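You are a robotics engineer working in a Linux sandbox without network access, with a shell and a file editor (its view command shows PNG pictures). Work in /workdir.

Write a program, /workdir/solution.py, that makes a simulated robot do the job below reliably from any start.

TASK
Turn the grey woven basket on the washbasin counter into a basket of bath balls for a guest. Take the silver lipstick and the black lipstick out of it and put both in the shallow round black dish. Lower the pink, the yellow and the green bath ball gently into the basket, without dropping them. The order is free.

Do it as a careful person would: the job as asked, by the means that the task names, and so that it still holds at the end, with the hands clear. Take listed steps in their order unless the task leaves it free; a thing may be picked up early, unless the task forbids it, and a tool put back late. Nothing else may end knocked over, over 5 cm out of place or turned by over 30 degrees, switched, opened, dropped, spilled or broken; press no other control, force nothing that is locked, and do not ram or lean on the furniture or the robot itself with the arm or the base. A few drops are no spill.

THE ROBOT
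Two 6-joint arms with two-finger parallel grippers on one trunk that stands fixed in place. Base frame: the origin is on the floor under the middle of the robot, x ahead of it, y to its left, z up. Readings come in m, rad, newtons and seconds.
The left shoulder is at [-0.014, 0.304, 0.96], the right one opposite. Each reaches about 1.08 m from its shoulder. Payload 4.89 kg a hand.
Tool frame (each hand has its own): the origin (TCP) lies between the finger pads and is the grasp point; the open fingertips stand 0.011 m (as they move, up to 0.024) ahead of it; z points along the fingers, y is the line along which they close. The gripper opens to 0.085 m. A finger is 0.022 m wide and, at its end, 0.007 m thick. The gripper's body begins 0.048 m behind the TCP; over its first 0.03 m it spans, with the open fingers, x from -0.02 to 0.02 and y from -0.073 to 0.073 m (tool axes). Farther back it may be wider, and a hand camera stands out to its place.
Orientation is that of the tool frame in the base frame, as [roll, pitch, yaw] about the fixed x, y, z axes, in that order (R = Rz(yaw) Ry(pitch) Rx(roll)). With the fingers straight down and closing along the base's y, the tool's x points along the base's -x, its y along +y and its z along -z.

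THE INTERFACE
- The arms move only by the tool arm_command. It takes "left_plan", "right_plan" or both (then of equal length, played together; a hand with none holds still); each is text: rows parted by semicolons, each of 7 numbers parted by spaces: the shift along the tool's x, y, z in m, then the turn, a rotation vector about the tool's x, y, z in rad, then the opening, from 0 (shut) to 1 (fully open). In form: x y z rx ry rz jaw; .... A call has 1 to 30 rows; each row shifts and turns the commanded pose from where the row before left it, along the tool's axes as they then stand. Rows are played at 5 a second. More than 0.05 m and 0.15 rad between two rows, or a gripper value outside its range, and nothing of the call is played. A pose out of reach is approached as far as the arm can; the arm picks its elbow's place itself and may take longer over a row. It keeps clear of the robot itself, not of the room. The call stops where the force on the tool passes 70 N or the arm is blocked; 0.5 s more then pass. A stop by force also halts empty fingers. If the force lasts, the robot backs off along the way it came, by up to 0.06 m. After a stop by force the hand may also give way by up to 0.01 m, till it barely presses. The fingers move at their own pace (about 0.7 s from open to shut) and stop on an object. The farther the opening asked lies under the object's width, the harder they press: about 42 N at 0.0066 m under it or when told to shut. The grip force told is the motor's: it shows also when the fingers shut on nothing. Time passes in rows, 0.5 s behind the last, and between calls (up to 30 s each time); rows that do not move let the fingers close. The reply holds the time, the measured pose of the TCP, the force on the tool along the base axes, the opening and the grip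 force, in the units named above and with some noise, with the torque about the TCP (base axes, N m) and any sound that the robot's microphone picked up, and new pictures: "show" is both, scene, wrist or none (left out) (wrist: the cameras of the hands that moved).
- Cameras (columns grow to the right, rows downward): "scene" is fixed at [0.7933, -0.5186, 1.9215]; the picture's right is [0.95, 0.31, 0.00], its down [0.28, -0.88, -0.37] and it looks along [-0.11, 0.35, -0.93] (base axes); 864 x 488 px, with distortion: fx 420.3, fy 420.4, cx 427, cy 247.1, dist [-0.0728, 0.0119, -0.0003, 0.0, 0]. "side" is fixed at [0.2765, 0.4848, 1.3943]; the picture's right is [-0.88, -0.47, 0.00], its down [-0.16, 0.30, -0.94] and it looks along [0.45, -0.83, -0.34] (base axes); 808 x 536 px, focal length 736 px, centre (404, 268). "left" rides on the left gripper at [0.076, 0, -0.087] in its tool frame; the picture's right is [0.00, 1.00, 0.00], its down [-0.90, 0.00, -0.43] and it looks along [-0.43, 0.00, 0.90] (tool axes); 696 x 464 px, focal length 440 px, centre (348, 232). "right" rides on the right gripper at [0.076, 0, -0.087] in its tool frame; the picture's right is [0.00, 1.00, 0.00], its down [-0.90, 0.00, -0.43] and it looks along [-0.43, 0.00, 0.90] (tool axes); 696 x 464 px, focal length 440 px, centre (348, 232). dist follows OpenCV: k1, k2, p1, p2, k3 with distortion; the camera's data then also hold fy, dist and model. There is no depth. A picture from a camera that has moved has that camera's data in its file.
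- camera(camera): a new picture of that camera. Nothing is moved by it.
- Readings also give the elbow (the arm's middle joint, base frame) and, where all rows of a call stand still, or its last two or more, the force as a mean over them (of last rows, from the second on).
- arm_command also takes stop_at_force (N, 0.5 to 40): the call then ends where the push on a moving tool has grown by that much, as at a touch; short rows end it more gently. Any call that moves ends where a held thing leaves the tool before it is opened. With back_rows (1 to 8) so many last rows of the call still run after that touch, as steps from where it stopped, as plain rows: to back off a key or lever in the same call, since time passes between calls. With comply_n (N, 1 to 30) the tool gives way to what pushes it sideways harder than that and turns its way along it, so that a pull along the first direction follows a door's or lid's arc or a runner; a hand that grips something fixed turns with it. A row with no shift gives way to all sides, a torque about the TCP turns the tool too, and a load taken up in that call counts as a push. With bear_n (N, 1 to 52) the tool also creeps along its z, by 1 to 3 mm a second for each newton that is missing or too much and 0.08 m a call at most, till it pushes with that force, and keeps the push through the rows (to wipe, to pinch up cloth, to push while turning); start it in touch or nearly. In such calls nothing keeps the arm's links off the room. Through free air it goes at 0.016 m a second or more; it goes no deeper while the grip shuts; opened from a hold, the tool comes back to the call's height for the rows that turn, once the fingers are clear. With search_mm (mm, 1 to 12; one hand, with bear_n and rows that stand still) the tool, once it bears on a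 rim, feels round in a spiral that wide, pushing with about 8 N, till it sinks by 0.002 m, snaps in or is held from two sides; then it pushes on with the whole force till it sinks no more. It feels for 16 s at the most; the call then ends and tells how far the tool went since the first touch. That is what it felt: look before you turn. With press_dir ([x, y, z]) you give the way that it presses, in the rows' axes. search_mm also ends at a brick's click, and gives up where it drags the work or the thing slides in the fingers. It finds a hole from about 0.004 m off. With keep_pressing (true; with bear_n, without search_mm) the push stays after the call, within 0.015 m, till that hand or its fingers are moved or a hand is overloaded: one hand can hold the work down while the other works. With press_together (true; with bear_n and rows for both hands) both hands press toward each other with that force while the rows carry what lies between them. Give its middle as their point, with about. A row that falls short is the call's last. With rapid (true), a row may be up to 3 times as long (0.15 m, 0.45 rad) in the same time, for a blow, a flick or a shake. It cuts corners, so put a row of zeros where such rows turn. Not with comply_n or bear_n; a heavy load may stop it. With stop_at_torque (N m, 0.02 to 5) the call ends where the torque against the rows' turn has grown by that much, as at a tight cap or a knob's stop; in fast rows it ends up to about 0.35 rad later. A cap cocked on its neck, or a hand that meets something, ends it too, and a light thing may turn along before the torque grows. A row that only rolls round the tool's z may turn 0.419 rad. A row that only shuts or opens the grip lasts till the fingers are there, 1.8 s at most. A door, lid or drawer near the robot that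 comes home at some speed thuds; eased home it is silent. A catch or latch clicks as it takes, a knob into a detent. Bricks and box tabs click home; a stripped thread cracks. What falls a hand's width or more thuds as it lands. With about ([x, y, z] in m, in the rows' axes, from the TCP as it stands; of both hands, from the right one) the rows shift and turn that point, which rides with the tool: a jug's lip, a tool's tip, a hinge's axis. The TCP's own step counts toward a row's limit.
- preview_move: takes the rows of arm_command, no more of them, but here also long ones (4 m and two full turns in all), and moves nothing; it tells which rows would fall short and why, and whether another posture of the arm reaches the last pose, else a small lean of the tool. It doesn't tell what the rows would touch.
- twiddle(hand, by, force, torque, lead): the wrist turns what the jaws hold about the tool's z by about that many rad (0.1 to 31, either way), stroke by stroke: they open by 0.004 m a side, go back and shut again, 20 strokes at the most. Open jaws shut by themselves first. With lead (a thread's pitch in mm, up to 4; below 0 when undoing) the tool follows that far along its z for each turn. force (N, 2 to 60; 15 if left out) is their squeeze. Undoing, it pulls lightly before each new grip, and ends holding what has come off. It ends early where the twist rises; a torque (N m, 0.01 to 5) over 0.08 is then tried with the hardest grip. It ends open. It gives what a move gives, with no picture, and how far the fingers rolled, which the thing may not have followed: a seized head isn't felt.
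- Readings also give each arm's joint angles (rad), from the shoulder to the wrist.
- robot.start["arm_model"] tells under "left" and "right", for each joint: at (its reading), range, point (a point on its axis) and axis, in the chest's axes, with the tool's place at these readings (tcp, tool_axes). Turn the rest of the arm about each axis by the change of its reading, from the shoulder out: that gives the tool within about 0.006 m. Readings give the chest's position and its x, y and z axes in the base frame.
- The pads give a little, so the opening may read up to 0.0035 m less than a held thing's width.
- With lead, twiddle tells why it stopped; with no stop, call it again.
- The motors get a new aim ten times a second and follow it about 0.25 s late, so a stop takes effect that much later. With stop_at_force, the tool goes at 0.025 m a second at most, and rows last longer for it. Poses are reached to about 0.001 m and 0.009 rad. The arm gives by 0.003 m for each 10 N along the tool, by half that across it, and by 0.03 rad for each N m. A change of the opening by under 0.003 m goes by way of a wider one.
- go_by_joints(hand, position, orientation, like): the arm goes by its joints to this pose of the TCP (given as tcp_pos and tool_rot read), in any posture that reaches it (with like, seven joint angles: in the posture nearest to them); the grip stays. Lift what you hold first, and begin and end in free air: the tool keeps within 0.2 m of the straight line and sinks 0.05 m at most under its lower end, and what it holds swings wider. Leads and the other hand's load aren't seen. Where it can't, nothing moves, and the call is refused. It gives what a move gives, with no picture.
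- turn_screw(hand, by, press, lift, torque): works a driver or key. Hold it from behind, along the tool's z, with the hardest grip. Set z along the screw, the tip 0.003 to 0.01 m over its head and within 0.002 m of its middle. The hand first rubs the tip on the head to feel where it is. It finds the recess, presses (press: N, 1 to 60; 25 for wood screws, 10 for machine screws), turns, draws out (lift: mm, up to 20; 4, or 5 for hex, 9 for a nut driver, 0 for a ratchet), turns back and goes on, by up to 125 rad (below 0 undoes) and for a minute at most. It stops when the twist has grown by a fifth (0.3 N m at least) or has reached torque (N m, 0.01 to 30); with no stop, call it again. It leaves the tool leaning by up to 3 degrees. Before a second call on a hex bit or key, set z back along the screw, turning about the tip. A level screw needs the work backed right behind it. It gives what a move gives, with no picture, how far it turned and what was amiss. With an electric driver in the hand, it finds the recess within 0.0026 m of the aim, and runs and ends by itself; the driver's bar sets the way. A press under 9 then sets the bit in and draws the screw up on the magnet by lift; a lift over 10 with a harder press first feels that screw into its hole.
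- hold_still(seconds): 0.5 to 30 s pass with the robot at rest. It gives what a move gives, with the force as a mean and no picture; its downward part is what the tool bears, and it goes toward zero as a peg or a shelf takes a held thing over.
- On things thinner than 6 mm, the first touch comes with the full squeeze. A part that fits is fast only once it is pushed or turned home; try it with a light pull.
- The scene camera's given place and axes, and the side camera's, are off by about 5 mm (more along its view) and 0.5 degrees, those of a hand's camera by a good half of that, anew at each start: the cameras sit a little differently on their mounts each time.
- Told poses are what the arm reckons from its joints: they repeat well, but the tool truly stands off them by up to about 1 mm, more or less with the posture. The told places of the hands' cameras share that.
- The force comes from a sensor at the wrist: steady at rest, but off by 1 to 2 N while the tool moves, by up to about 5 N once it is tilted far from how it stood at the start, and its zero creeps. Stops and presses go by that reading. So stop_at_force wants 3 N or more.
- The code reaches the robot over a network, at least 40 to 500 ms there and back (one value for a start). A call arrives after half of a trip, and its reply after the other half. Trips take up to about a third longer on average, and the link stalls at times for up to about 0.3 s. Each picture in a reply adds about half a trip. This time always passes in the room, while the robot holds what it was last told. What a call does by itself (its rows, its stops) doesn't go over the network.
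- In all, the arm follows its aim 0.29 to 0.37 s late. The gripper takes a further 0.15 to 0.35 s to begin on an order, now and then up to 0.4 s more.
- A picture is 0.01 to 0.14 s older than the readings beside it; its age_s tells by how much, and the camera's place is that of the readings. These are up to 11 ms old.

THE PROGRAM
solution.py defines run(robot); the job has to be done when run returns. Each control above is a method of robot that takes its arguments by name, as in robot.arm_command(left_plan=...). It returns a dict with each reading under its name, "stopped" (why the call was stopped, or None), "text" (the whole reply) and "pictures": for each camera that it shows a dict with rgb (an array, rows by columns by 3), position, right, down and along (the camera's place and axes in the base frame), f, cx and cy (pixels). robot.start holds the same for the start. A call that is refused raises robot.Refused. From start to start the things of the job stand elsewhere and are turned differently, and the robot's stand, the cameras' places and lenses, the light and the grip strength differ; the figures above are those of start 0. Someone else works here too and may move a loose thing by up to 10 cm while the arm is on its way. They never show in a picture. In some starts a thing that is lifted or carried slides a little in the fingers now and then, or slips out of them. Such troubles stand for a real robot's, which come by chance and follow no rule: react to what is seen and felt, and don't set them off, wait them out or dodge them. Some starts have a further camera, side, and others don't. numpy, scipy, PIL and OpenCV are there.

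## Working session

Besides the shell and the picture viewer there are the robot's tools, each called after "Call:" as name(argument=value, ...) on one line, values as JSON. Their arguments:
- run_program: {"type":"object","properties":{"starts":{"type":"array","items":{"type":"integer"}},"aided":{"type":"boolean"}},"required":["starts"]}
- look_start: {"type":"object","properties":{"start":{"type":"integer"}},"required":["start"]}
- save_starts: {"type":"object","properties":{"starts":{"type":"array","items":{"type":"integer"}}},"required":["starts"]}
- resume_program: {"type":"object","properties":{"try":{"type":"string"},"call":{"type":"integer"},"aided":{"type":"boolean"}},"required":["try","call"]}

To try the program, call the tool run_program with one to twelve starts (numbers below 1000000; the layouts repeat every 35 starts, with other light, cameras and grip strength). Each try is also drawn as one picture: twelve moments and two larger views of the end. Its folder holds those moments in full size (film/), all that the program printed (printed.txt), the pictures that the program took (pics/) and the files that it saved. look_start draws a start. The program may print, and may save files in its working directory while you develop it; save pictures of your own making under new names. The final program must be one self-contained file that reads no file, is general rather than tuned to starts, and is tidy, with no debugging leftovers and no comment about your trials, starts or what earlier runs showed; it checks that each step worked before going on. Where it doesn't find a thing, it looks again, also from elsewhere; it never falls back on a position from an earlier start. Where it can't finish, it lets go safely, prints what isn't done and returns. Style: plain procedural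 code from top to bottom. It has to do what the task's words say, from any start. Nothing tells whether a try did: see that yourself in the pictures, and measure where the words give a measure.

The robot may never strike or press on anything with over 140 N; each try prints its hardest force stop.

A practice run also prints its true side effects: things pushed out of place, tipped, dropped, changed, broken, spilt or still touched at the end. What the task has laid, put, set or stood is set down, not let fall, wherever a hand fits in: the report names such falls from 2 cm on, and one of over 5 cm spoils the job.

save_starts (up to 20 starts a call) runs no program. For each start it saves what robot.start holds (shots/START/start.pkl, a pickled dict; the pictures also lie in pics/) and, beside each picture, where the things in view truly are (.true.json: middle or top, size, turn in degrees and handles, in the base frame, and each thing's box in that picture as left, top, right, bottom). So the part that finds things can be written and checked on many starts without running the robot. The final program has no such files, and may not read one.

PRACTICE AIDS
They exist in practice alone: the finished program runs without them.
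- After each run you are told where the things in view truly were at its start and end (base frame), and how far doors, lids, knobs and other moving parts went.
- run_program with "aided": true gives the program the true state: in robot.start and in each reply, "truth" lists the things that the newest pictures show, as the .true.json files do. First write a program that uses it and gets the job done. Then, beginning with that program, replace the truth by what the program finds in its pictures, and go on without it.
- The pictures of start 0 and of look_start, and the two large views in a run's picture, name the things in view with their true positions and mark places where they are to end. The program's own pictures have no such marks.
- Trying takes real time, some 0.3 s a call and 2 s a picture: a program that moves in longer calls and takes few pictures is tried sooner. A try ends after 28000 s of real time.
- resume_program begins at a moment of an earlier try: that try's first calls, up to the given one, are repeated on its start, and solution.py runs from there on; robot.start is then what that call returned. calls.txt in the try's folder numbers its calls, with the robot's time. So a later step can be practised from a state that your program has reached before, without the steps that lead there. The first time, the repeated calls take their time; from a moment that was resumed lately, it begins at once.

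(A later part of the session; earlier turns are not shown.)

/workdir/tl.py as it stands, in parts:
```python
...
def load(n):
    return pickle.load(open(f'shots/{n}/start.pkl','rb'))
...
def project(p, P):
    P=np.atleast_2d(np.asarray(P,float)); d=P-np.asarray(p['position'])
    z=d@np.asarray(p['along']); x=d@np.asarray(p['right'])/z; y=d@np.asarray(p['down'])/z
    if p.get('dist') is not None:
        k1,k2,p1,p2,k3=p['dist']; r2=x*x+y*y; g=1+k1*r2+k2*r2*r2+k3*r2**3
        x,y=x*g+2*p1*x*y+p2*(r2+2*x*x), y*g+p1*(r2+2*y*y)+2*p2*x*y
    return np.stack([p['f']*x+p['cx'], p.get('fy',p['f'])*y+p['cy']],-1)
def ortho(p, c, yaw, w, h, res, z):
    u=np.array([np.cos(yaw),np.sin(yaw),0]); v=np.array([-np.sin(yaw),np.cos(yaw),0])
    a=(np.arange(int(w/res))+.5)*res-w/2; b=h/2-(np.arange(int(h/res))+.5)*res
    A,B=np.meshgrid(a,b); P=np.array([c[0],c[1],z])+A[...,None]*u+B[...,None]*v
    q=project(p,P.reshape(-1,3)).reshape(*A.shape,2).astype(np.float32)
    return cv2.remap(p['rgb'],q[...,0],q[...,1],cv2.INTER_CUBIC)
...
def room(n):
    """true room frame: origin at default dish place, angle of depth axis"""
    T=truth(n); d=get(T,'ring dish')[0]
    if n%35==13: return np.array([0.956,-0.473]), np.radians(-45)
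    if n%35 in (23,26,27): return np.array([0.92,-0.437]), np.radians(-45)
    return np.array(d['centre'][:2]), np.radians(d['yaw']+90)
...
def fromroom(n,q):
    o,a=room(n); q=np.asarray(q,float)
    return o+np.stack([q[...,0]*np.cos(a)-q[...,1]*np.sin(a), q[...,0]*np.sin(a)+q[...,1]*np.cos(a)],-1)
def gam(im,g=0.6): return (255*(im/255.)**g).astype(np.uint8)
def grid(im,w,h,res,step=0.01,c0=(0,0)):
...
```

```bash
cd /workdir
cat > exlib.py <<'E'
import numpy as np, pickle
from scipy.spatial.transform import Rotation as Rot
class S: cmd={}
Z=np.array([0,0,1.])
def pose(r,h): return np.array(r[h+'_tcp_pos']), Rot.from_euler('xyz',r[h+'_tool_rot']).as_matrix()
def down(az, tilt=0.0, taz=0.0):
    x=np.array([np.cos(az),np.sin(az),0]); z=np.array([0,0,-1.]); R=np.stack([x,np.cross(z,x),z],1)
    return Rot.from_rotvec(tilt*np.array([-np.sin(taz),np.cos(taz),0])).as_matrix()@R
def move(robot,h,p,R,jaw,step=0.04,show='none',still=0,tag='',**kw):
    p0,R0=S.cmd.get(h) or pose(S.last,h); p=np.array(p,float)
    rv=Rot.from_matrix(R0.T@R).as_rotvec()
    n=max(1,int(np.ceil(max(np.linalg.norm(p-p0)/step,np.linalg.norm(rv)/0.14))))
    rows=[]; Rc=R0
    for i in range(n):
        rows.append([*(Rc.T@(p-p0)/n),*(rv/n),jaw]); Rc=Rc@Rot.from_rotvec(rv/n).as_matrix()
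    rows+=[[0]*6+[jaw]]*still
    S.cmd[h]=(p,R)
    while rows:
        part,rows=rows[:30],rows[30:]
        S.last=robot.arm_command(**{h+'_plan':'; '.join(' '.join('%.5f'%v for v in r) for r in part)},show=show if not rows else 'none',**kw)
        if S.last['stopped']: print('STOP',S.last['stopped']); S.cmd[h]=pose(S.last,h); break
    q,Q=pose(S.last,h)
    extra=[l for l in S.last['text'].split('\n') if not l.startswith(('left','right','chest','clock'))]
    print(tag,q,'err',((q-p)*1000).round(1),Rot.from_matrix(Q.T@R).as_rotvec().round(3),'F',S.last[h+'_contact_force'],'w',S.last[h+'_opening'],S.last[h+'_grasp_force'],'t',S.last['clock'],extra or '')
    return S.last
def things(r,name): return [t for t in r.get('truth',[]) if t['name']==name]
def tipof(w): return .0445-(.0775-np.sqrt(.0575**2-(w/2+.0075-.0132)**2))
def bframe(b):
    a=np.radians(b['yaw']); return np.array([*b['centre'][:2],0]),np.array([np.cos(a),np.sin(a),0]),np.array([-np.sin(a),np.cos(a),0]),a
def tell(r,c,ex,ey):
    for t in r.get('truth',[]):
        if t['name'] in('bath fizzer','lipstick','woven basket','lipstick cap','ring dish'):
            d=np.array(t['centre'])-c; print('     ',t['name'],round(d@ex,4),round(d@ey,4),t['centre'][2],t['yaw'],t['tilt'])
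E
cat > ex4.py <<'E'
def run(robot):
    S.last=robot.start; h='right'
    c,ex,ey,a=bframe(things(S.last,'woven basket')[0])
    dish=np.array([0.923,-0.435,0])
    for k,l in enumerate(things(robot.start,'lipstick')):
        p=np.array([*l['centre'][:2],0]); R=down(a); w=0.028; j=w/.085
        move(robot,h,p+1.1*Z,R,j)
        move(robot,h,p+0.98*Z,R,j)
        z=0.904+tipof(.02)
        move(robot,h,p+z*Z,R,j,step=0.005,stop_at_force=4,tag='down',show='wrist')
        move(robot,h,p+z*Z,R,0,still=1,tag='shut',show='wrist')
        move(robot,h,p+(z+0.11)*Z,R,0,step=0.02,tag='lift',show='wrist',still=3)
        q=dish-0.02*ey+(0.02 if k else -0.02)*ex
        R=down(a-np.pi/2)
        move(robot,h,p+(z+0.11)*Z,R,0)
        move(robot,h,q+(z+0.11)*Z,R,0,step=0.03)
        move(robot,h,q+(z+0.015)*Z,R,0,step=0.02,show='wrist')
        r=move(robot,h,q+(z-0.008)*Z,R,0,step=0.002,stop_at_force=3,tag='set',show='wrist')
        q,R=S.cmd[h]
        move(robot,h,q,R,j,still=2,tag='open')
        r=move(robot,h,q+0.11*Z,R,j,step=0.02,show='wrist'); tell(r,c,ex,ey)
    balls=sorted(things(robot.start,'bath fizzer'),key=lambda t:t['centre'][0])
    p=np.array([*balls[0]['centre'][:2],0]); R=down(a); j=0.07/.085
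    move(robot,h,p+1.05*Z,R,j,show='wrist')
    z=0.8735-0.005+tipof(.049)
    move(robot,h,p+z*Z,R,j,step=0.02,show='wrist')
    move(robot,h,p+z*Z,R,0,still=1,tag='shut',show='wrist')
    move(robot,h,p+(z+0.11)*Z,R,0,step=0.02,tag='lift',show='wrist',still=3)
    R=down(a-np.radians(53))
    move(robot,h,c+(z+0.11)*Z,R,0,step=0.03,show='wrist')
    move(robot,h,c+(z+0.035)*Z,R,0,step=0.02,show='wrist')
    r=move(robot,h,c+(z-0.005)*Z,R,0,step=0.002,stop_at_force=3,tag='set',show='wrist'); tell(r,c,ex,ey)
    q,R=S.cmd[h]
    j=(r[h+'_opening']+0.005)/.085
    r=move(robot,h,q,R,j,still=2,tag='open',show='wrist'); tell(r,c,ex,ey)
    r=move(robot,h,q+0.11*Z,R,j,step=0.01,show='wrist'); tell(r,c,ex,ey)
E
cat exlib.py ex4.py > solution.py
```

```text
(no output)
```

Call:
run_program(starts=[0], aided=true)

```text
start 0: the program ran to its end; ended at 79 s after 31 calls; force stops 0; side effects: none; picture: runs/007_start0/film.png
truly, at the start (base frame, m): lipstick middle [0.829, -0.336, 0.887], turned -125.0 degrees; ring dish middle [0.92, -0.437, 0.912], turned -135.0 degrees; lipstick middle [0.776, -0.327, 0.887], turned -125.0 degrees; bath fizzer middle [0.815, -0.167, 0.874], turned -134.0 degrees; woven basket middle [0.82, -0.311, 0.894], turned -135.0 degrees; bath fizzer middle [0.65, -0.204, 0.874], turned -65.0 degrees; bath fizzer middle [0.707, -0.276, 0.874], turned -38.0 degrees
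truly, at the end (base frame, m): lipstick middle [0.922, -0.407, 0.888], turned 145.0 degrees; ring dish middle [0.92, -0.437, 0.912], turned -135.0 degrees; lipstick middle [0.895, -0.434, 0.888], turned 145.0 degrees; bath fizzer middle [0.815, -0.167, 0.874], turned -134.0 degrees; woven basket middle [0.822, -0.312, 0.894], turned -135.0 degrees; bath fizzer middle [0.819, -0.31, 0.878], turned -118.0 degrees; bath fizzer middle [0.707, -0.276, 0.874], turned -38.0 degrees; lipstick cap middle [0.922, -0.407, 0.905], turned 145.0 degrees; lipstick cap middle [0.895, -0.434, 0.905], turned 145.0 degrees; squeezed toothpaste tube middle [0.972, -0.319, 0.86], turned -135.0 degrees; toothbrush middle [0.999, -0.451, 0.946], turned -174.0 degrees; toothbrush middle [1.033, -0.429, 0.944], turned 43.0 degrees; scent refill box middle [0.879, -0.132, 1.169], turned -129.0 degrees; squeezed toothpaste tube cap middle [1.021, -0.367, 0.867], turned -135.0 degrees; toothbrush middle [1.013, -0.469, 0.946], turned -104.0 degrees; toothbrush cup middle [1.017, -0.451, 0.908], turned -135.0 degrees
truly, parts that move: soap dispenser pump slides from 0 (shut) to 14 (open) mm: -0 at the start, -0 to -0 on the way, -0 at the end; spray trigger turns from 0 (shut) to 22 (open) degrees: -0 at the start, -0 to -0 on the way, -0 at the end
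2  0.004 -0.002] F [0.4, -0.4, -0.1] w 0.0698 0.0 t 57.2 
 [ 0.6503 -0.2039  0.8904] err [0.3 0.1 0.6] [-0.     0.004 -0.004] F [0.4, -0.2, 0.4] w 0.0698 0.0 t 59.9 
shut [ 0.6503 -0.204   0.8906] err [0.3 0.  0.8] [-0.     0.004 -0.004] F [0.6, -0.2, 0.1] w 0.0491 41.8 t 62.5 
lift [ 0.6506 -0.2037  0.9995] err [ 0.6  0.3 -0.3] [ 0.002 -0.002 -0.004] F [0.3, 0.1, -1.0] w 0.0491 41.8 t 65.3 
 [ 0.82   -0.3107  1.0003] err [0.  0.3 0.5] [-0.002 -0.004  0.002] F [0.5, 0.0, -0.8] w 0.0488 41.6 t 67.6 
 [ 0.8196 -0.3108  0.9245] err [-0.4  0.2 -0.3] [ 0.002  0.003 -0.005] F [0.0, -0.1, -0.4] w 0.0488 40.7 t 69.4 
STOP stopped in row 18 (right hand): the force on the tool changed by as much as was asked; the commanded pose now lies on the row's line, as far along as the tool got
set [ 0.8201 -0.3106  0.8946] err [0.1 0.4 9.8] [ 0.002  0.002 -0.005] F [0.6, 0.0, 0.7] w 0.0488 41.3 t 73.9 ["stopped in row 18 (right hand): the force on the tool changed by as much as was asked; the commanded pose now lies on the row's line, as far along as the tool got"]
      lipstick -0.0042 0.14 0.888 145.0 0
      ring dish 0.0184 0.1598 0.912 -135.0 0
      lipstick 0.0339 0.14 0.888 145.0 0
      bath fizzer -0.0983 -0.1054 0.874 -134.0 0
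      woven basket -0.0007 0.0021 0.894 -135.0 0
      bath fizzer -0.0007 -0.0007 0.878 -118.0 0
      bath fizzer 0.0552 -0.1047 0.874 -38.0 0
      lipstick cap -0.0042 0.14 0.905 145.0 0
      lipstick cap 0.0339 0.14 0.905 145.0 0
open [ 0.8201 -0.3106  0.8946] err [0. 0. 0.] [0. 0. 0.] F [0.9, -0.1, 0.3] w 0.0538 0.0 t 75.9 
      lipstick -0.0042 0.14 0.888 145.0 0
      ring dish 0.0184 0.1598 0.912 -135.0 0
      lipstick 0.0339 0.14 0.888 145.0 0
      bath fizzer -0.0983 -0.1054 0.874 -134.0 0
      woven basket -0.0007 0.0021 0.894 -135.0 0
      bath fizzer -0.0 -0.0014 0.878 -118.0 0
      bath fizzer 0.0552 -0.1047 0.874 -38.0 0
      lipstick cap -0.0042 0.14 0.905 145.0 0
      lipstick cap 0.0339 0.14 0.905 145.0 0
 [ 0.8199 -0.3105  1.0047] err [-0.2  0.1  0.1] [0.    0.001 0.   ] F [0.5, 0.5, -0.4] w 0.0538 0.2 t 79.0 
      lipstick -0.0042 0.14 0.888 145.0 0
      ring dish 0.0184 0.1598 0.912 -135.0 0
      lipstick 0.0339 0.14 0.888 145.0 0
      bath fizzer -0.0983 -0.1054 0.874 -134.0 0
      woven basket -0.0007 0.0021 0.894 -135.0 0
      bath fizzer -0.0 -0.0014 0.878 -118.0 0
      bath fizzer 0.0552 -0.1047 0.874 -38.0 0
      lipstick cap -0.0042 0.14 0.905 145.0 0
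      lipstick cap 0.0339 0.14 0.905 145.0 0
```

```bash
cd /workdir; head -48 runs/007_start0/printed.txt | grep -v "^      " | cut -c1-170; ls runs/007_start0/pics | grep png | tr '\n' ' '; cat >> tl.py <<'E'
def sheet(files,out,cols=3,scale=1.0,g=0.65):
    ims=[]
    for f in files:
        im=gam(cv2.imread(f),g); im=cv2.resize(im,(int(696*scale),int(464*scale)),interpolation=cv2.INTER_AREA); cv2.putText(im,f.split('/')[-1][:-4],(4,16),0,0.5,(0,255,255),1); ims.append(im)
    while len(ims)%cols: ims.append(np.zeros_like(ims[0]))
    cv2.imwrite(out,np.vstack([np.hstack(ims[i:i+cols]) for i in range(0,len(ims),cols)]))
E
python3 -c "
from tl import *
f=sorted(glob.glob('runs/007_start0/pics/*_right.png'))
sheet([f[i] for i in (1,2,3,4,5,6,13,15,16,18,19,21)],'v/a.png',3,0.8)"
```

```text
 [ 0.829  -0.3362  1.0991] err [ 0.  -0.2 -0.9] [ 0.002  0.    -0.002] F [0.4, 0.0, -0.3] w 0.0277 0.1 t 3.4 
 [ 0.8285 -0.3362  0.9803] err [-0.5 -0.2  0.3] [ 0.002  0.    -0.002] F [0.8, 0.5, 0.1] w 0.0277 0.1 t 5.1 
down [ 0.8287 -0.3363  0.9281] err [-0.3 -0.3 -0.2] [ 0.002  0.    -0.002] F [0.7, 0.0, 0.4] w 0.0277 0.1 t 8.1 
shut [ 0.8288 -0.3364  0.928 ] err [-0.2 -0.4 -0.3] [ 0.002  0.    -0.002] F [0.5, -0.3, 0.2] w 0.0207 42.0 t 10.3 
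lift [ 0.8286 -0.3363  1.038 ] err [-0.4 -0.3 -0.3] [ 0.002  0.    -0.002] F [0.5, 0.0, -0.4] w 0.0207 42.4 t 13.1 
 [ 0.8287 -0.3363  1.0378] err [-0.3 -0.3 -0.5] [-0.002 -0.    -0.001] F [0.6, -0.4, -0.1] w 0.0207 41.9 t 16.4 
 [ 0.9225 -0.4075  1.0371] err [-0.5 -0.8 -1.2] [-0.001  0.002 -0.   ] F [0.5, 0.3, -0.3] w 0.0207 42.3 t 18.3 
 [ 0.922  -0.4069  0.9431] err [-1.  -0.2 -0.2] [-0.002 -0.    -0.   ] F [0.5, -0.2, 0.2] w 0.0207 41.8 t 20.2 
STOP stopped in row 10 (right hand): the force on the tool changed by as much as was asked; the commanded pose now lies on the row's line, as far along as the tool got
set [ 0.9224 -0.4073  0.929 ] err [-0.6 -0.6  8.7] [-0.002 -0.    -0.   ] F [0.5, 0.3, 0.8] w 0.0207 41.6 t 23.0 ["stopped in row 10 (right hand): the force on the tool c
open [ 0.9223 -0.4073  0.929 ] err [-0.1  0.   0. ] [0. 0. 0.] F [0.3, 0.0, 0.2] w 0.0277 0.0 t 24.8 
 [ 0.9224 -0.4069  1.0384] err [ 0.   0.4 -0.6] [ 0.001  0.003 -0.   ] F [0.8, 0.3, -0.2] w 0.0277 0.1 t 26.8 
 [ 0.7762 -0.3266  1.0987] err [ 0.2  0.4 -1.3] [ 0.004 -0.     0.002] F [0.2, 0.0, -0.4] w 0.0277 0.0 t 30.2 
 [ 0.7767 -0.3261  0.9799] err [ 0.7  0.9 -0.1] [ 0.006 -0.     0.   ] F [0.6, 0.4, 0.4] w 0.0277 0.0 t 31.8 
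down [ 0.7767 -0.3261  0.9277] err [ 0.7  0.9 -0.6] [ 0.004 -0.     0.   ] F [0.5, 0.0, 1.0] w 0.0277 0.1 t 34.9 
shut [ 0.7766 -0.3261  0.9275] err [ 0.6  0.9 -0.8] [ 0.004 -0.     0.   ] F [0.6, 0.0, 0.5] w 0.0207 41.6 t 36.8 
lift [ 0.7766 -0.3261  1.0382] err [ 0.6  0.9 -0.1] [ 0.004 -0.     0.   ] F [0.7, 0.1, -0.3] w 0.0207 41.7 t 39.6 
 [ 0.7767 -0.3263  1.0371] err [ 0.7  0.7 -1.2] [ 0.002  0.    -0.   ] F [0.5, -0.2, -0.7] w 0.0207 41.1 t 43.0 
 [ 0.8952 -0.4344  1.038 ] err [ 0.5  0.6 -0.3] [ 0.002 -0.     0.002] F [0.1, 0.7, -0.1] w 0.0207 42.3 t 45.0 
 [ 0.8951 -0.4343  0.9429] err [ 0.4  0.7 -0.4] [0.002 0.002 0.002] F [0.2, -0.1, 0.2] w 0.0207 42.0 t 46.9 
STOP stopped in row 10 (right hand): the force on the tool changed by as much as was asked; the commanded pose now lies on the row's line, as far along as the tool got
set [ 0.8952 -0.4343  0.9283] err [0.5 0.7 8. ] [ 0.002 -0.     0.002] F [0.3, 0.0, 0.6] w 0.0207 41.0 t 49.8 ["stopped in row 10 (right hand): the force on the tool chan
open [ 0.8952 -0.4342  0.9284] err [0.  0.1 0.1] [0. 0. 0.] F [0.3, -0.2, 0.4] w 0.0277 0.0 t 51.8 
 [ 0.8954 -0.4341  1.0376] err [ 0.2  0.2 -0.7] [0. 0. 0.] F [0.8, 0.1, -0.4] w 0.0277 0.0 t 53.8 
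 [ 0.6502 -0.2037  1.0501] err [0.2 0.3 0.1] [-0.002  0.004 -0.002] F [0.4, -0.4, -0.1] w 0.0698 0.0 t 57.2 
 [ 0.6503 -0.2039  0.8904] err [0.3 0.1 0.6] [-0.     0.004 -0.004] F [0.4, -0.2, 0.4] w 0.0698 0.0 t 59.9 
shut [ 0.6503 -0.204   0.8906] err [0.3 0.  0.8] [-0.     0.004 -0.004] F [0.6, -0.2, 0.1] w 0.0491 41.8 t 62.5 
lift [ 0.6506 -0.2037  0.9995] err [ 0.6  0.3 -0.3] [ 0.002 -0.002 -0.004] F [0.3, 0.1, -1.0] w 0.0491 41.8 t 65.3 
 [ 0.82   -0.3107  1.0003] err [0.  0.3 0.5] [-0.002 -0.004  0.002] F [0.5, 0.0, -0.8] w 0.0488 41.6 t 67.6 
 [ 0.8196 -0.3108  0.9245] err [-0.4  0.2 -0.3] [ 0.002  0.003 -0.005] F [0.0, -0.1, -0.4] w 0.0488 40.7 t 69.4 
STOP stopped in row 18 (right hand): the force on the tool changed by as much as was asked; the commanded pose now lies on the row's line, as far along as the tool got
000_left.png 000_right.png 000_scene.png 000_side.png 004_right.png 005_right.png 007_right.png 011_right.png 012_right.png 015_right.png 019_right.png 020_right.png 022_right.png 026_right.png 027_right.png 030_right.png 031_right.png 033_right.png 034_right.png 036_right.png 037_right.png 039_right.png 040_right.png 042_right.png 043_right.png 
```

View /workdir/v/a.png

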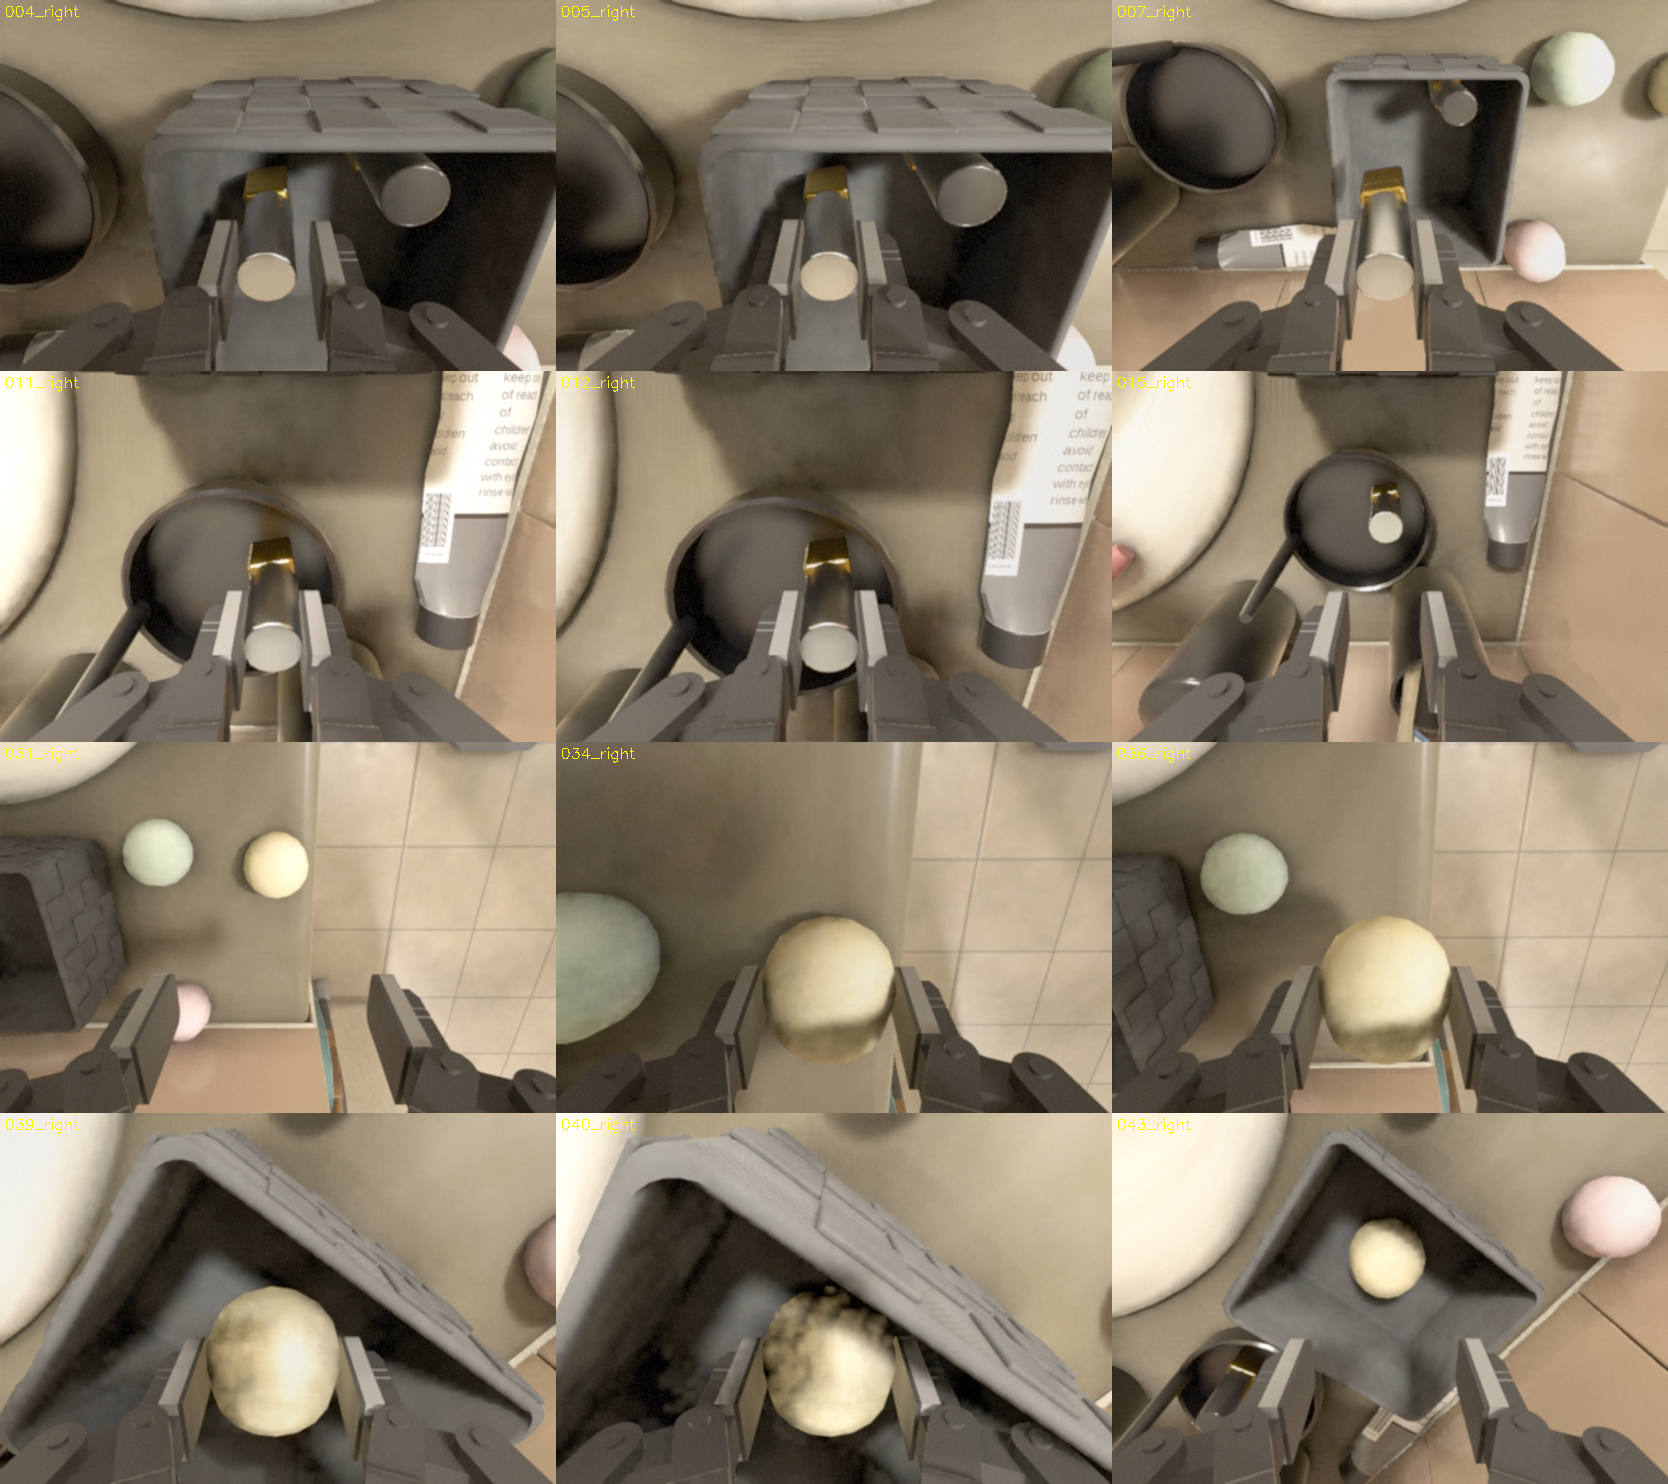

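```bash
cd /workdir
cat > feas.py <<'E'
import numpy as np
from scipy.spatial.transform import Rotation as Rot
def hand(w,ds=.003):
    ye=w/2+.0075; he=.0775-np.sqrt(.0575**2-(ye-.0132)**2); tip=he-.0445
    th=np.arcsin(.037/.0575)-np.arcsin((ye-.0132)/.0575)
    d=(.0306+.0315*np.cos(th)+.00376*np.sin(th),.0835-.0315*np.sin(th)+.00376*np.cos(th))
    k=(ye+.018,he+.0065)
    line=[(w/2,tip,.011),(w/2+.0065,tip,.011),(w/2+.0125,tip+.006,.011),(w/2+.0125,tip+.037,.011),(w/2+.0145,tip+.039,.0135),(k[0]+.003,k[1]-.0055,.0135),(k[0]+.0062,k[1]-.001,.0135),(d[0]+.0065,d[1],.0135)]
    P=[]
    for a,b in zip(line,line[1:]):
        n=int(np.linalg.norm(np.subtract(a,b))/ds)+1
        for t in np.arange(n)/n:
            y,h,x=np.array(a)*(1-t)+np.array(b)*t
            P+=[(sx*x,sy*y,-h) for sx in(-1,1) for sy in(-1,1)]
    for t in np.linspace(0,1,8):
        P+=[(sx*.0195,sy*(ye+.0055+(.0132-ye)*t),-(he-.004+(.0775-he)*t)) for sx in(-1,1) for sy in(-1,1)]
    return np.array(P),tip
def sdf(P):
    q=np.abs(P[...,:2])-np.float32([.061,.051])
    d2=np.abs(np.linalg.norm(np.maximum(q,0),axis=-1)+np.minimum(q.max(-1),0))-.0015
    dz=P[...,2]-.084
    return np.minimum(np.hypot(np.maximum(d2,0),np.maximum(dz,0))+np.minimum(np.maximum(d2,dz),0),P[...,2])
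if __name__=='__main__':
  for delta in (0.004,):
    H,tip=hand(.054); H=H-[0,0,-(hand(.049)[1]+delta)]
    Rs=[];par=[]
    for yaw in np.radians(np.arange(0,180,5)):
        for a in np.radians(np.arange(-24,25,3)):
            for b in np.radians(np.arange(-24,25,8)):
                Rs.append((Rot.from_euler('z',yaw)*Rot.from_euler('x',np.pi+a)*Rot.from_euler('y',b)).as_matrix()); par.append((yaw,a,b))
    Rs=np.array(Rs); W=np.einsum('nij,pj->npi',Rs,H).astype(np.float32)
    print('delta',delta)
    for y in (0,.008,.016,.023):
        row=[]
        for x in (0,.008,.016,.021,.026,.032):
            for dz in np.arange(0,.03,.002):
                c=sdf(W+np.float32([x,y,.022+dz])).min(1); i=c.argmax()
                if c[i]>.001: break
            row.append('%2d (%.1f: %3d %3d %3d)'%(dz*1000,c[i]*1000,*np.degrees(par[i]).round()))
        print(y,' | '.join(row))
E
time python3 feas.py
```

```text
delta 0.004
0  0 (1.4:  55   0   0) | 14 (1.3:  55  -6   8) | 12 (1.7:  55  -9   8) | 12 (1.5:  55 -12   8) | 20 (1.4:  45 -15  24) | 24 (1.5:   0   0   0)
0.008 10 (1.4:  55   3   8) |  8 (1.4: 125  -9   0) | 10 (1.2: 125 -15   0) | 10 (1.4: 125 -15  -8) | 20 (1.1: 135 -21 -16) | 24 (1.3:   0   3   0)
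0.016 14 (1.3:  60   9  16) |  8 (1.6: 125 -12   8) | 12 (1.7: 120 -18   8) |  8 (1.3: 125 -18   0) | 28 (0.6: 130 -21 -16) | 28 (-0.4: 165  18 -24)
0.023 16 (1.2:  90   0   0) | 16 (2.1:  90  -6   0) | 12 (1.5:  90 -12   0) | 12 (1.1:  90 -15   0) | 28 (-0.4: 105  18  24) | 28 (-0.5:  85   3  24)
real	0m13.868s
user	0m13.898s
sys	0m0.066s
```

```bash
cd /workdir
python3 -c "
from tl import *
S=[load(n)['pictures'] for n in range(35)]
def stack(z,c,w,h,res):
    A=[]
    for n in range(35):
        o,a=room(n); im=ortho(S[n]['scene'],fromroom(n,c),a,w,h,res,z).astype(np.float32); im[im.sum(-1)==0]=np.nan; A.append(im)
    return grid(gam(np.nan_to_num(np.nanmedian(A,0))[:,:,::-1],.7),w,h,res,0.05,c)
a=stack(.85,(-.15,-.3),.8,1.2,.00125); b=stack(1.078,(-.3,.3),.8,1.2,.00125)
cv2.imwrite('v/a.png',np.hstack([a,b]))
" 2>/dev/null
```

```text
(no output)
```

View /workdir/v/a.png

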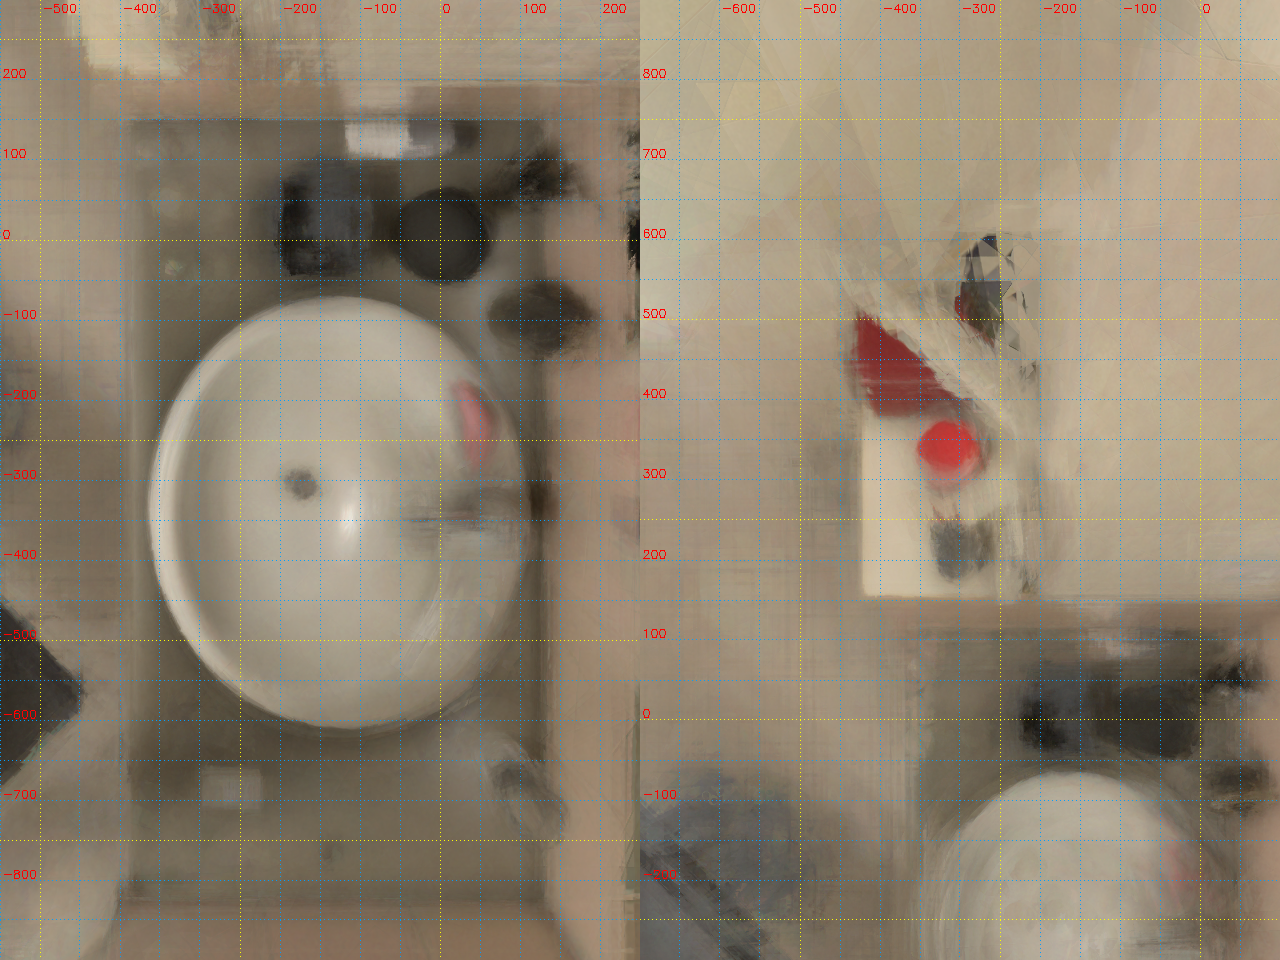

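```bash
cd /workdir; cat > ov.py <<'E'
from tl import *
def line(im,p,n,Q,col):
    Q=np.array(Q,float); P=np.c_[fromroom(n,Q[:,:2]),Q[:,2]]
    P=np.vstack([np.linspace(a,b,12) for a,b in zip(P,P[1:])])
    ok=(P-p['position'])@p['along']>.05
    q=project(p,P)
    for i in range(len(q)-1):
        if ok[i] and ok[i+1] and np.abs(q[i:i+2]).max()<1500: cv2.line(im,tuple(q[i].round().astype(int)),tuple(q[i+1].round().astype(int)),col,1)
def circ(c,r,z): t=np.linspace(0,2*np.pi,30); return np.c_[c[0]+r*np.cos(t),c[1]+r*np.sin(t),0*t+z]
ims=[]
for n,c in ((7,'side'),(3,'side'),(7,'scene'),(5,'scene')):
    p=load(n)['pictures'][c]; im=gam(p['rgb'][:,:,::-1],.8).copy()
    for z in (1.42,1.5,1.7): line(im,p,n,circ((-.45,.53),.26,z),(0,0,255))
    line(im,p,n,[(-.39,.152,.85),(.13,.152,.85),(.13,-.83,.85),(-.39,-.83,.85),(-.39,.152,.85)],(0,255,0))
    line(im,p,n,[(-.422,.9,1.078),(-.422,.153,1.078),(-.22,.153,1.078),(-.22,.153,1.9)],(255,0,0))
    line(im,p,n,[(.13,.155,.85),(.13,.155,1.9)],(255,0,0))
    for z in(.85,1.04): line(im,p,n,circ((.085,-.1),.035,z),(255,255,0)); line(im,p,n,circ((.08,.06),.04,z),(255,255,0))
    o=np.zeros((536,864,3),np.uint8); o[:im.shape[0],:im.shape[1]]=im; ims.append(o)
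cv2.imwrite('v/a.png',np.vstack([np.hstack(ims[:2]),np.hstack(ims[2:])]))
E
python3 ov.py
```

```text
(no output)
```

View /workdir/v/a.png

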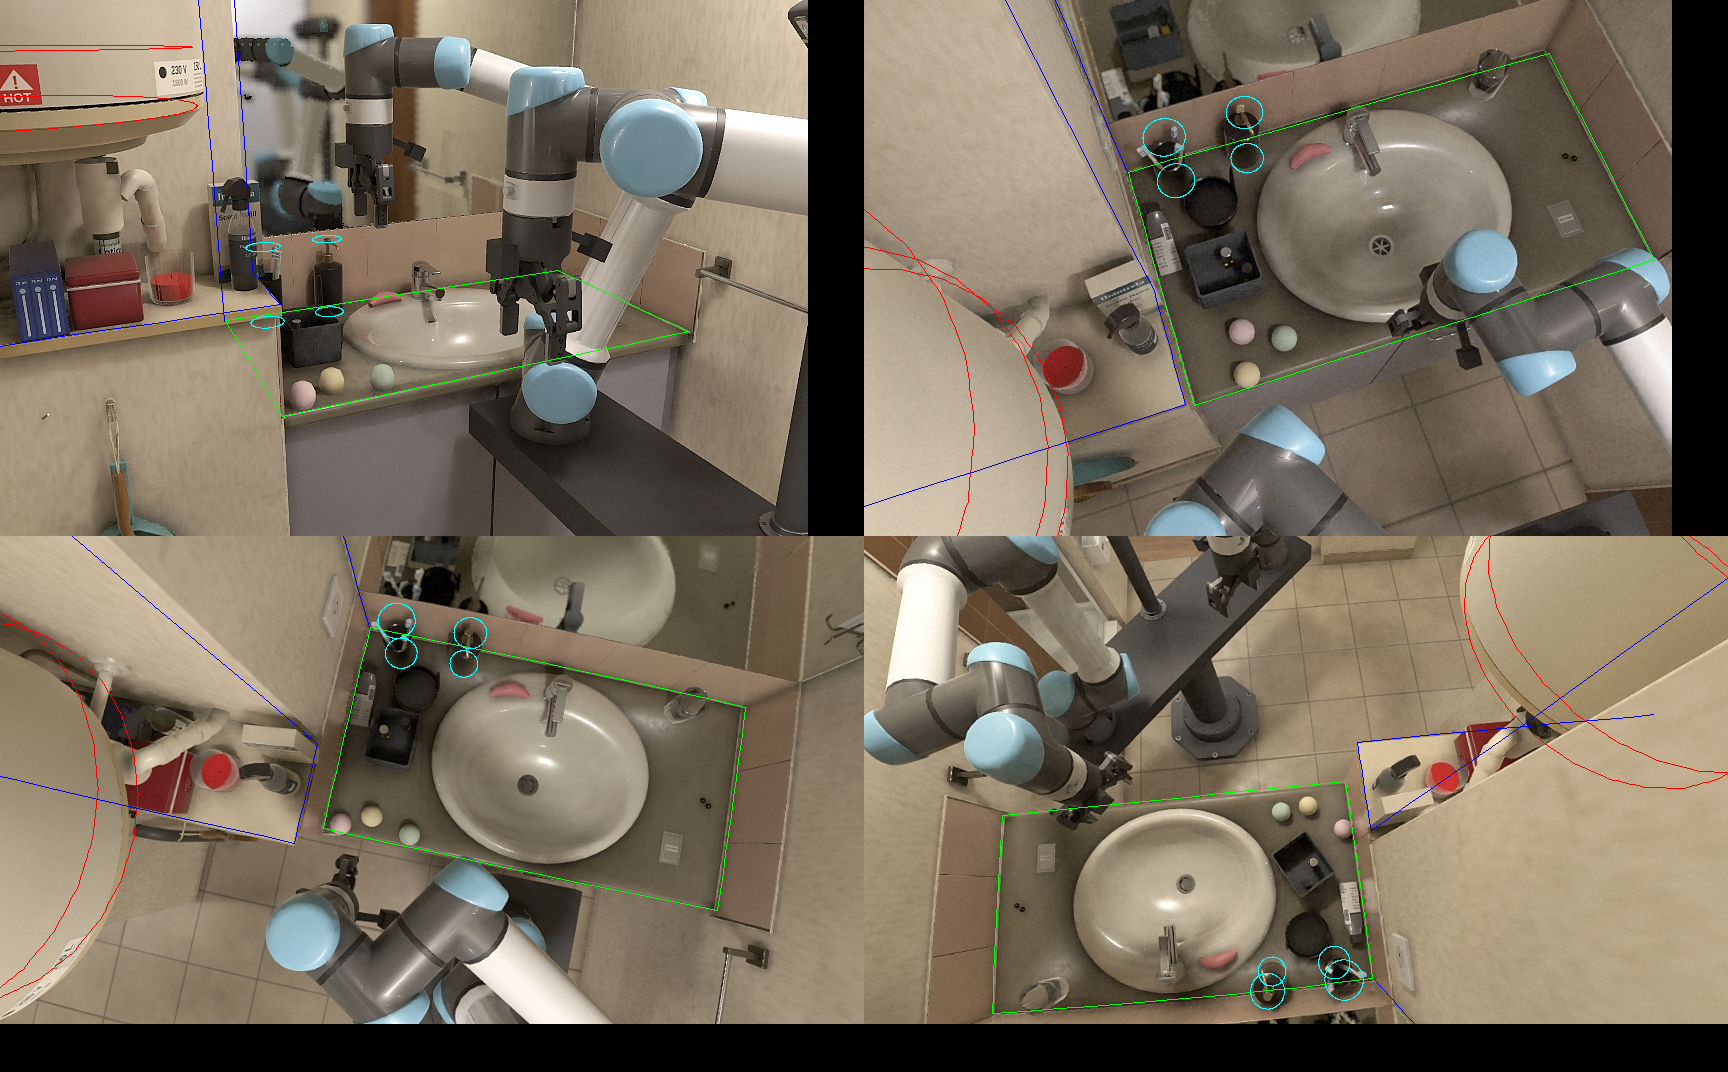

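```bash
cd /workdir
tail -3 runs/007_start0/calls.txt | cut -c1-150
cat > ex5.py <<'E'
def run(robot):
    S.last=robot.start; h='right'
    c,ex,ey,a=bframe(things(S.last,'woven basket')[0])
    B=lambda x,y,z: c+x*ex+y*ey+z*Z
    def ori(yaw,ta,tb): return (Rot.from_euler('z',a+np.radians(yaw))*Rot.from_euler('x',np.pi+np.radians(ta))*Rot.from_euler('y',np.radians(tb))).as_matrix()
    def nudge(p0,p1,yaw):
        R=ori(yaw,0,0); z=0.878+tipof(0)
        move(robot,h,B(*p0,1.0),R,0)
        move(robot,h,B(*p0,z),R,0,step=0.005,stop_at_force=3,tag='down')
        r=move(robot,h,B(*p1,z),R,0,step=0.004,stop_at_force=3,tag='push',show='wrist'); tell(r,c,ex,ey)
        r=move(robot,h,B(*p1,1.02),R,0,step=0.02,show='wrist'); tell(r,c,ex,ey)
    nudge((-0.040,0.0),(-0.004,0.0),0)
    b=[t for t in things(S.last,'bath fizzer') if t['centre'][2]>.876][0]; q=np.array(b['centre'])-c
    nudge((0.012,-0.034),(0.012,-0.008),-90)
E
cat exlib.py ex5.py > solution.py; sed -i "s/in('bath fizzer','lipstick','woven basket','lipstick cap','ring dish')/in('bath fizzer','woven basket')/" solution.py exlib.py
```

```text
29 73.9 s arm_command
30 75.9 s arm_command
31 79.0 s arm_command
```

Call:
resume_program(try="007_start0", call=31, aided=true)

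```text
start 0: the program ran to its end; ended at 104 s after 8 calls; force stops 0; side effects: none; picture: runs/008_start0/film.png
truly, at the start (base frame, m): lipstick middle [0.829, -0.336, 0.887], turned -125.0 degrees; ring dish middle [0.92, -0.437, 0.912], turned -135.0 degrees; lipstick middle [0.776, -0.327, 0.887], turned -125.0 degrees; bath fizzer middle [0.815, -0.167, 0.874], turned -134.0 degrees; woven basket middle [0.82, -0.311, 0.894], turned -135.0 degrees; bath fizzer middle [0.65, -0.204, 0.874], turned -65.0 degrees; bath fizzer middle [0.707, -0.276, 0.874], turned -38.0 degrees
truly, at the end (base frame, m): lipstick middle [0.922, -0.407, 0.888], turned 145.0 degrees; ring dish middle [0.92, -0.437, 0.912], turned -135.0 degrees; bath fizzer middle [0.815, -0.167, 0.874], turned -134.0 degrees; woven basket middle [0.822, -0.314, 0.894], turned -135.0 degrees; bath fizzer middle [0.803, -0.345, 0.878], turned -126.0 degrees; bath fizzer middle [0.707, -0.276, 0.874], turned -38.0 degrees; lipstick cap middle [0.922, -0.407, 0.905], turned 145.0 degrees; lipstick cap middle [0.895, -0.434, 0.905], turned 145.0 degrees; squeezed toothpaste tube middle [0.972, -0.319, 0.86], turned -135.0 degrees; toothbrush middle [0.999, -0.451, 0.946], turned -174.0 degrees; scent refill box middle [0.879, -0.132, 1.169], turned -129.0 degrees; toothbrush middle [1.033, -0.429, 0.944], turned 43.0 degrees; toothbrush middle [1.013, -0.469, 0.946], turned -104.0 degrees; room spray bottle middle [0.839, -0.086, 1.179], turned 155.0 degrees; squeezed toothpaste tube cap middle [1.021, -0.367, 0.867], turned -135.0 degrees; soap dispenser pump middle [0.907, -0.566, 1.029], slid to -0.0 (shut 0.0, open 0.014)
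truly, parts that move: soap dispenser pump slides from 0 (shut) to 14 (open) mm: -0 at the start, -0 to -0 on the way, -0 at the end; spray trigger turns from 0 (shut) to 22 (open) degrees: -0 at the start, -0 to -0 on the way, -0 at the end
 [ 0.8499 -0.2839  0.9997] err [-0.4 -0.2 -0.3] [-0.001 -0.007  0.002] F [0.5, -0.2, -0.3] w 0.0 33.5 t 81.4 
down [ 0.85   -0.2838  0.902 ] err [-0.3 -0.1 -0.2] [-0.001 -0.005 -0.002] F [0.8, 0.1, 0.9] w 0.0 34.0 t 86.2 
push [ 0.8245 -0.3095  0.902 ] err [-0.3 -0.3 -0.2] [-0.001 -0.005 -0.002] F [1.2, 0.9, 0.2] w 0.0 33.7 t 89.1 
      bath fizzer -0.0976 -0.1075 0.874 -134.0 0
      woven basket 0.0 0.0 0.894 -135.0 0
      bath fizzer 0.0311 -0.0028 0.878 -121.0 0
      bath fizzer 0.0559 -0.1068 0.874 -38.0 0
 [ 0.8246 -0.3093  1.0189] err [-0.2 -0.1 -1.1] [-0.001 -0.005 -0.002] F [0.7, -0.1, -0.1] w 0.0 33.7 t 91.3 
      bath fizzer -0.0976 -0.1075 0.874 -134.0 0
      woven basket 0.0 0.0 0.894 -135.0 0
      bath fizzer 0.0311 -0.0028 0.878 -121.0 0
      bath fizzer 0.0559 -0.1068 0.874 -38.0 0
 [ 0.7893 -0.2963  0.9988] err [-0.2  0.1 -1.2] [-0.002 -0.003 -0.001] F [1.1, 0.2, 0.0] w 0.0 33.5 t 94.6 
down [ 0.7893 -0.2971  0.9011] err [-0.2 -0.7 -1.1] [-0.002 -0.003 -0.   ] F [0.1, 0.6, 0.9] w 0.0 33.7 t 99.5 
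STOP stopped in row 6 (right hand): the force on the tool changed by as much as was asked; the commanded pose now lies on the row's line, as far along as the tool got
push [ 0.7987 -0.3064  0.9009] err [-9.2  8.4 -1.3] [-0.002 -0.005 -0.   ] F [0.5, 0.0, -0.1] w 0.0 34.2 t 101.4 ["stopped in row 6 (right hand): the force on the tool changed by as much as was asked; the commanded pose now lies on the row's line, as far along as the tool got"]
      bath fizzer -0.0976 -0.1075 0.874 -134.0 0
      woven basket 0.0014 0.0014 0.894 -135.0 0
      bath fizzer 0.0368 0.0099 0.878 -126.0 0
      bath fizzer 0.0559 -0.1068 0.874 -38.0 0
 [ 0.8077 -0.314   1.02  ] err [-0.2  0.8  0. ] [-0.006  0.005 -0.   ] F [0.4, 0.2, -0.5] w 0.0 33.4 t 103.5 
      bath fizzer -0.0976 -0.1075 0.874 -134.0 0
      woven basket 0.0014 0.0014 0.894 -135.0 0
      bath fizzer 0.0368 0.0099 0.878 -126.0 0
      bath fizzer 0.0559 -0.1068 0.874 -38.0 0
```

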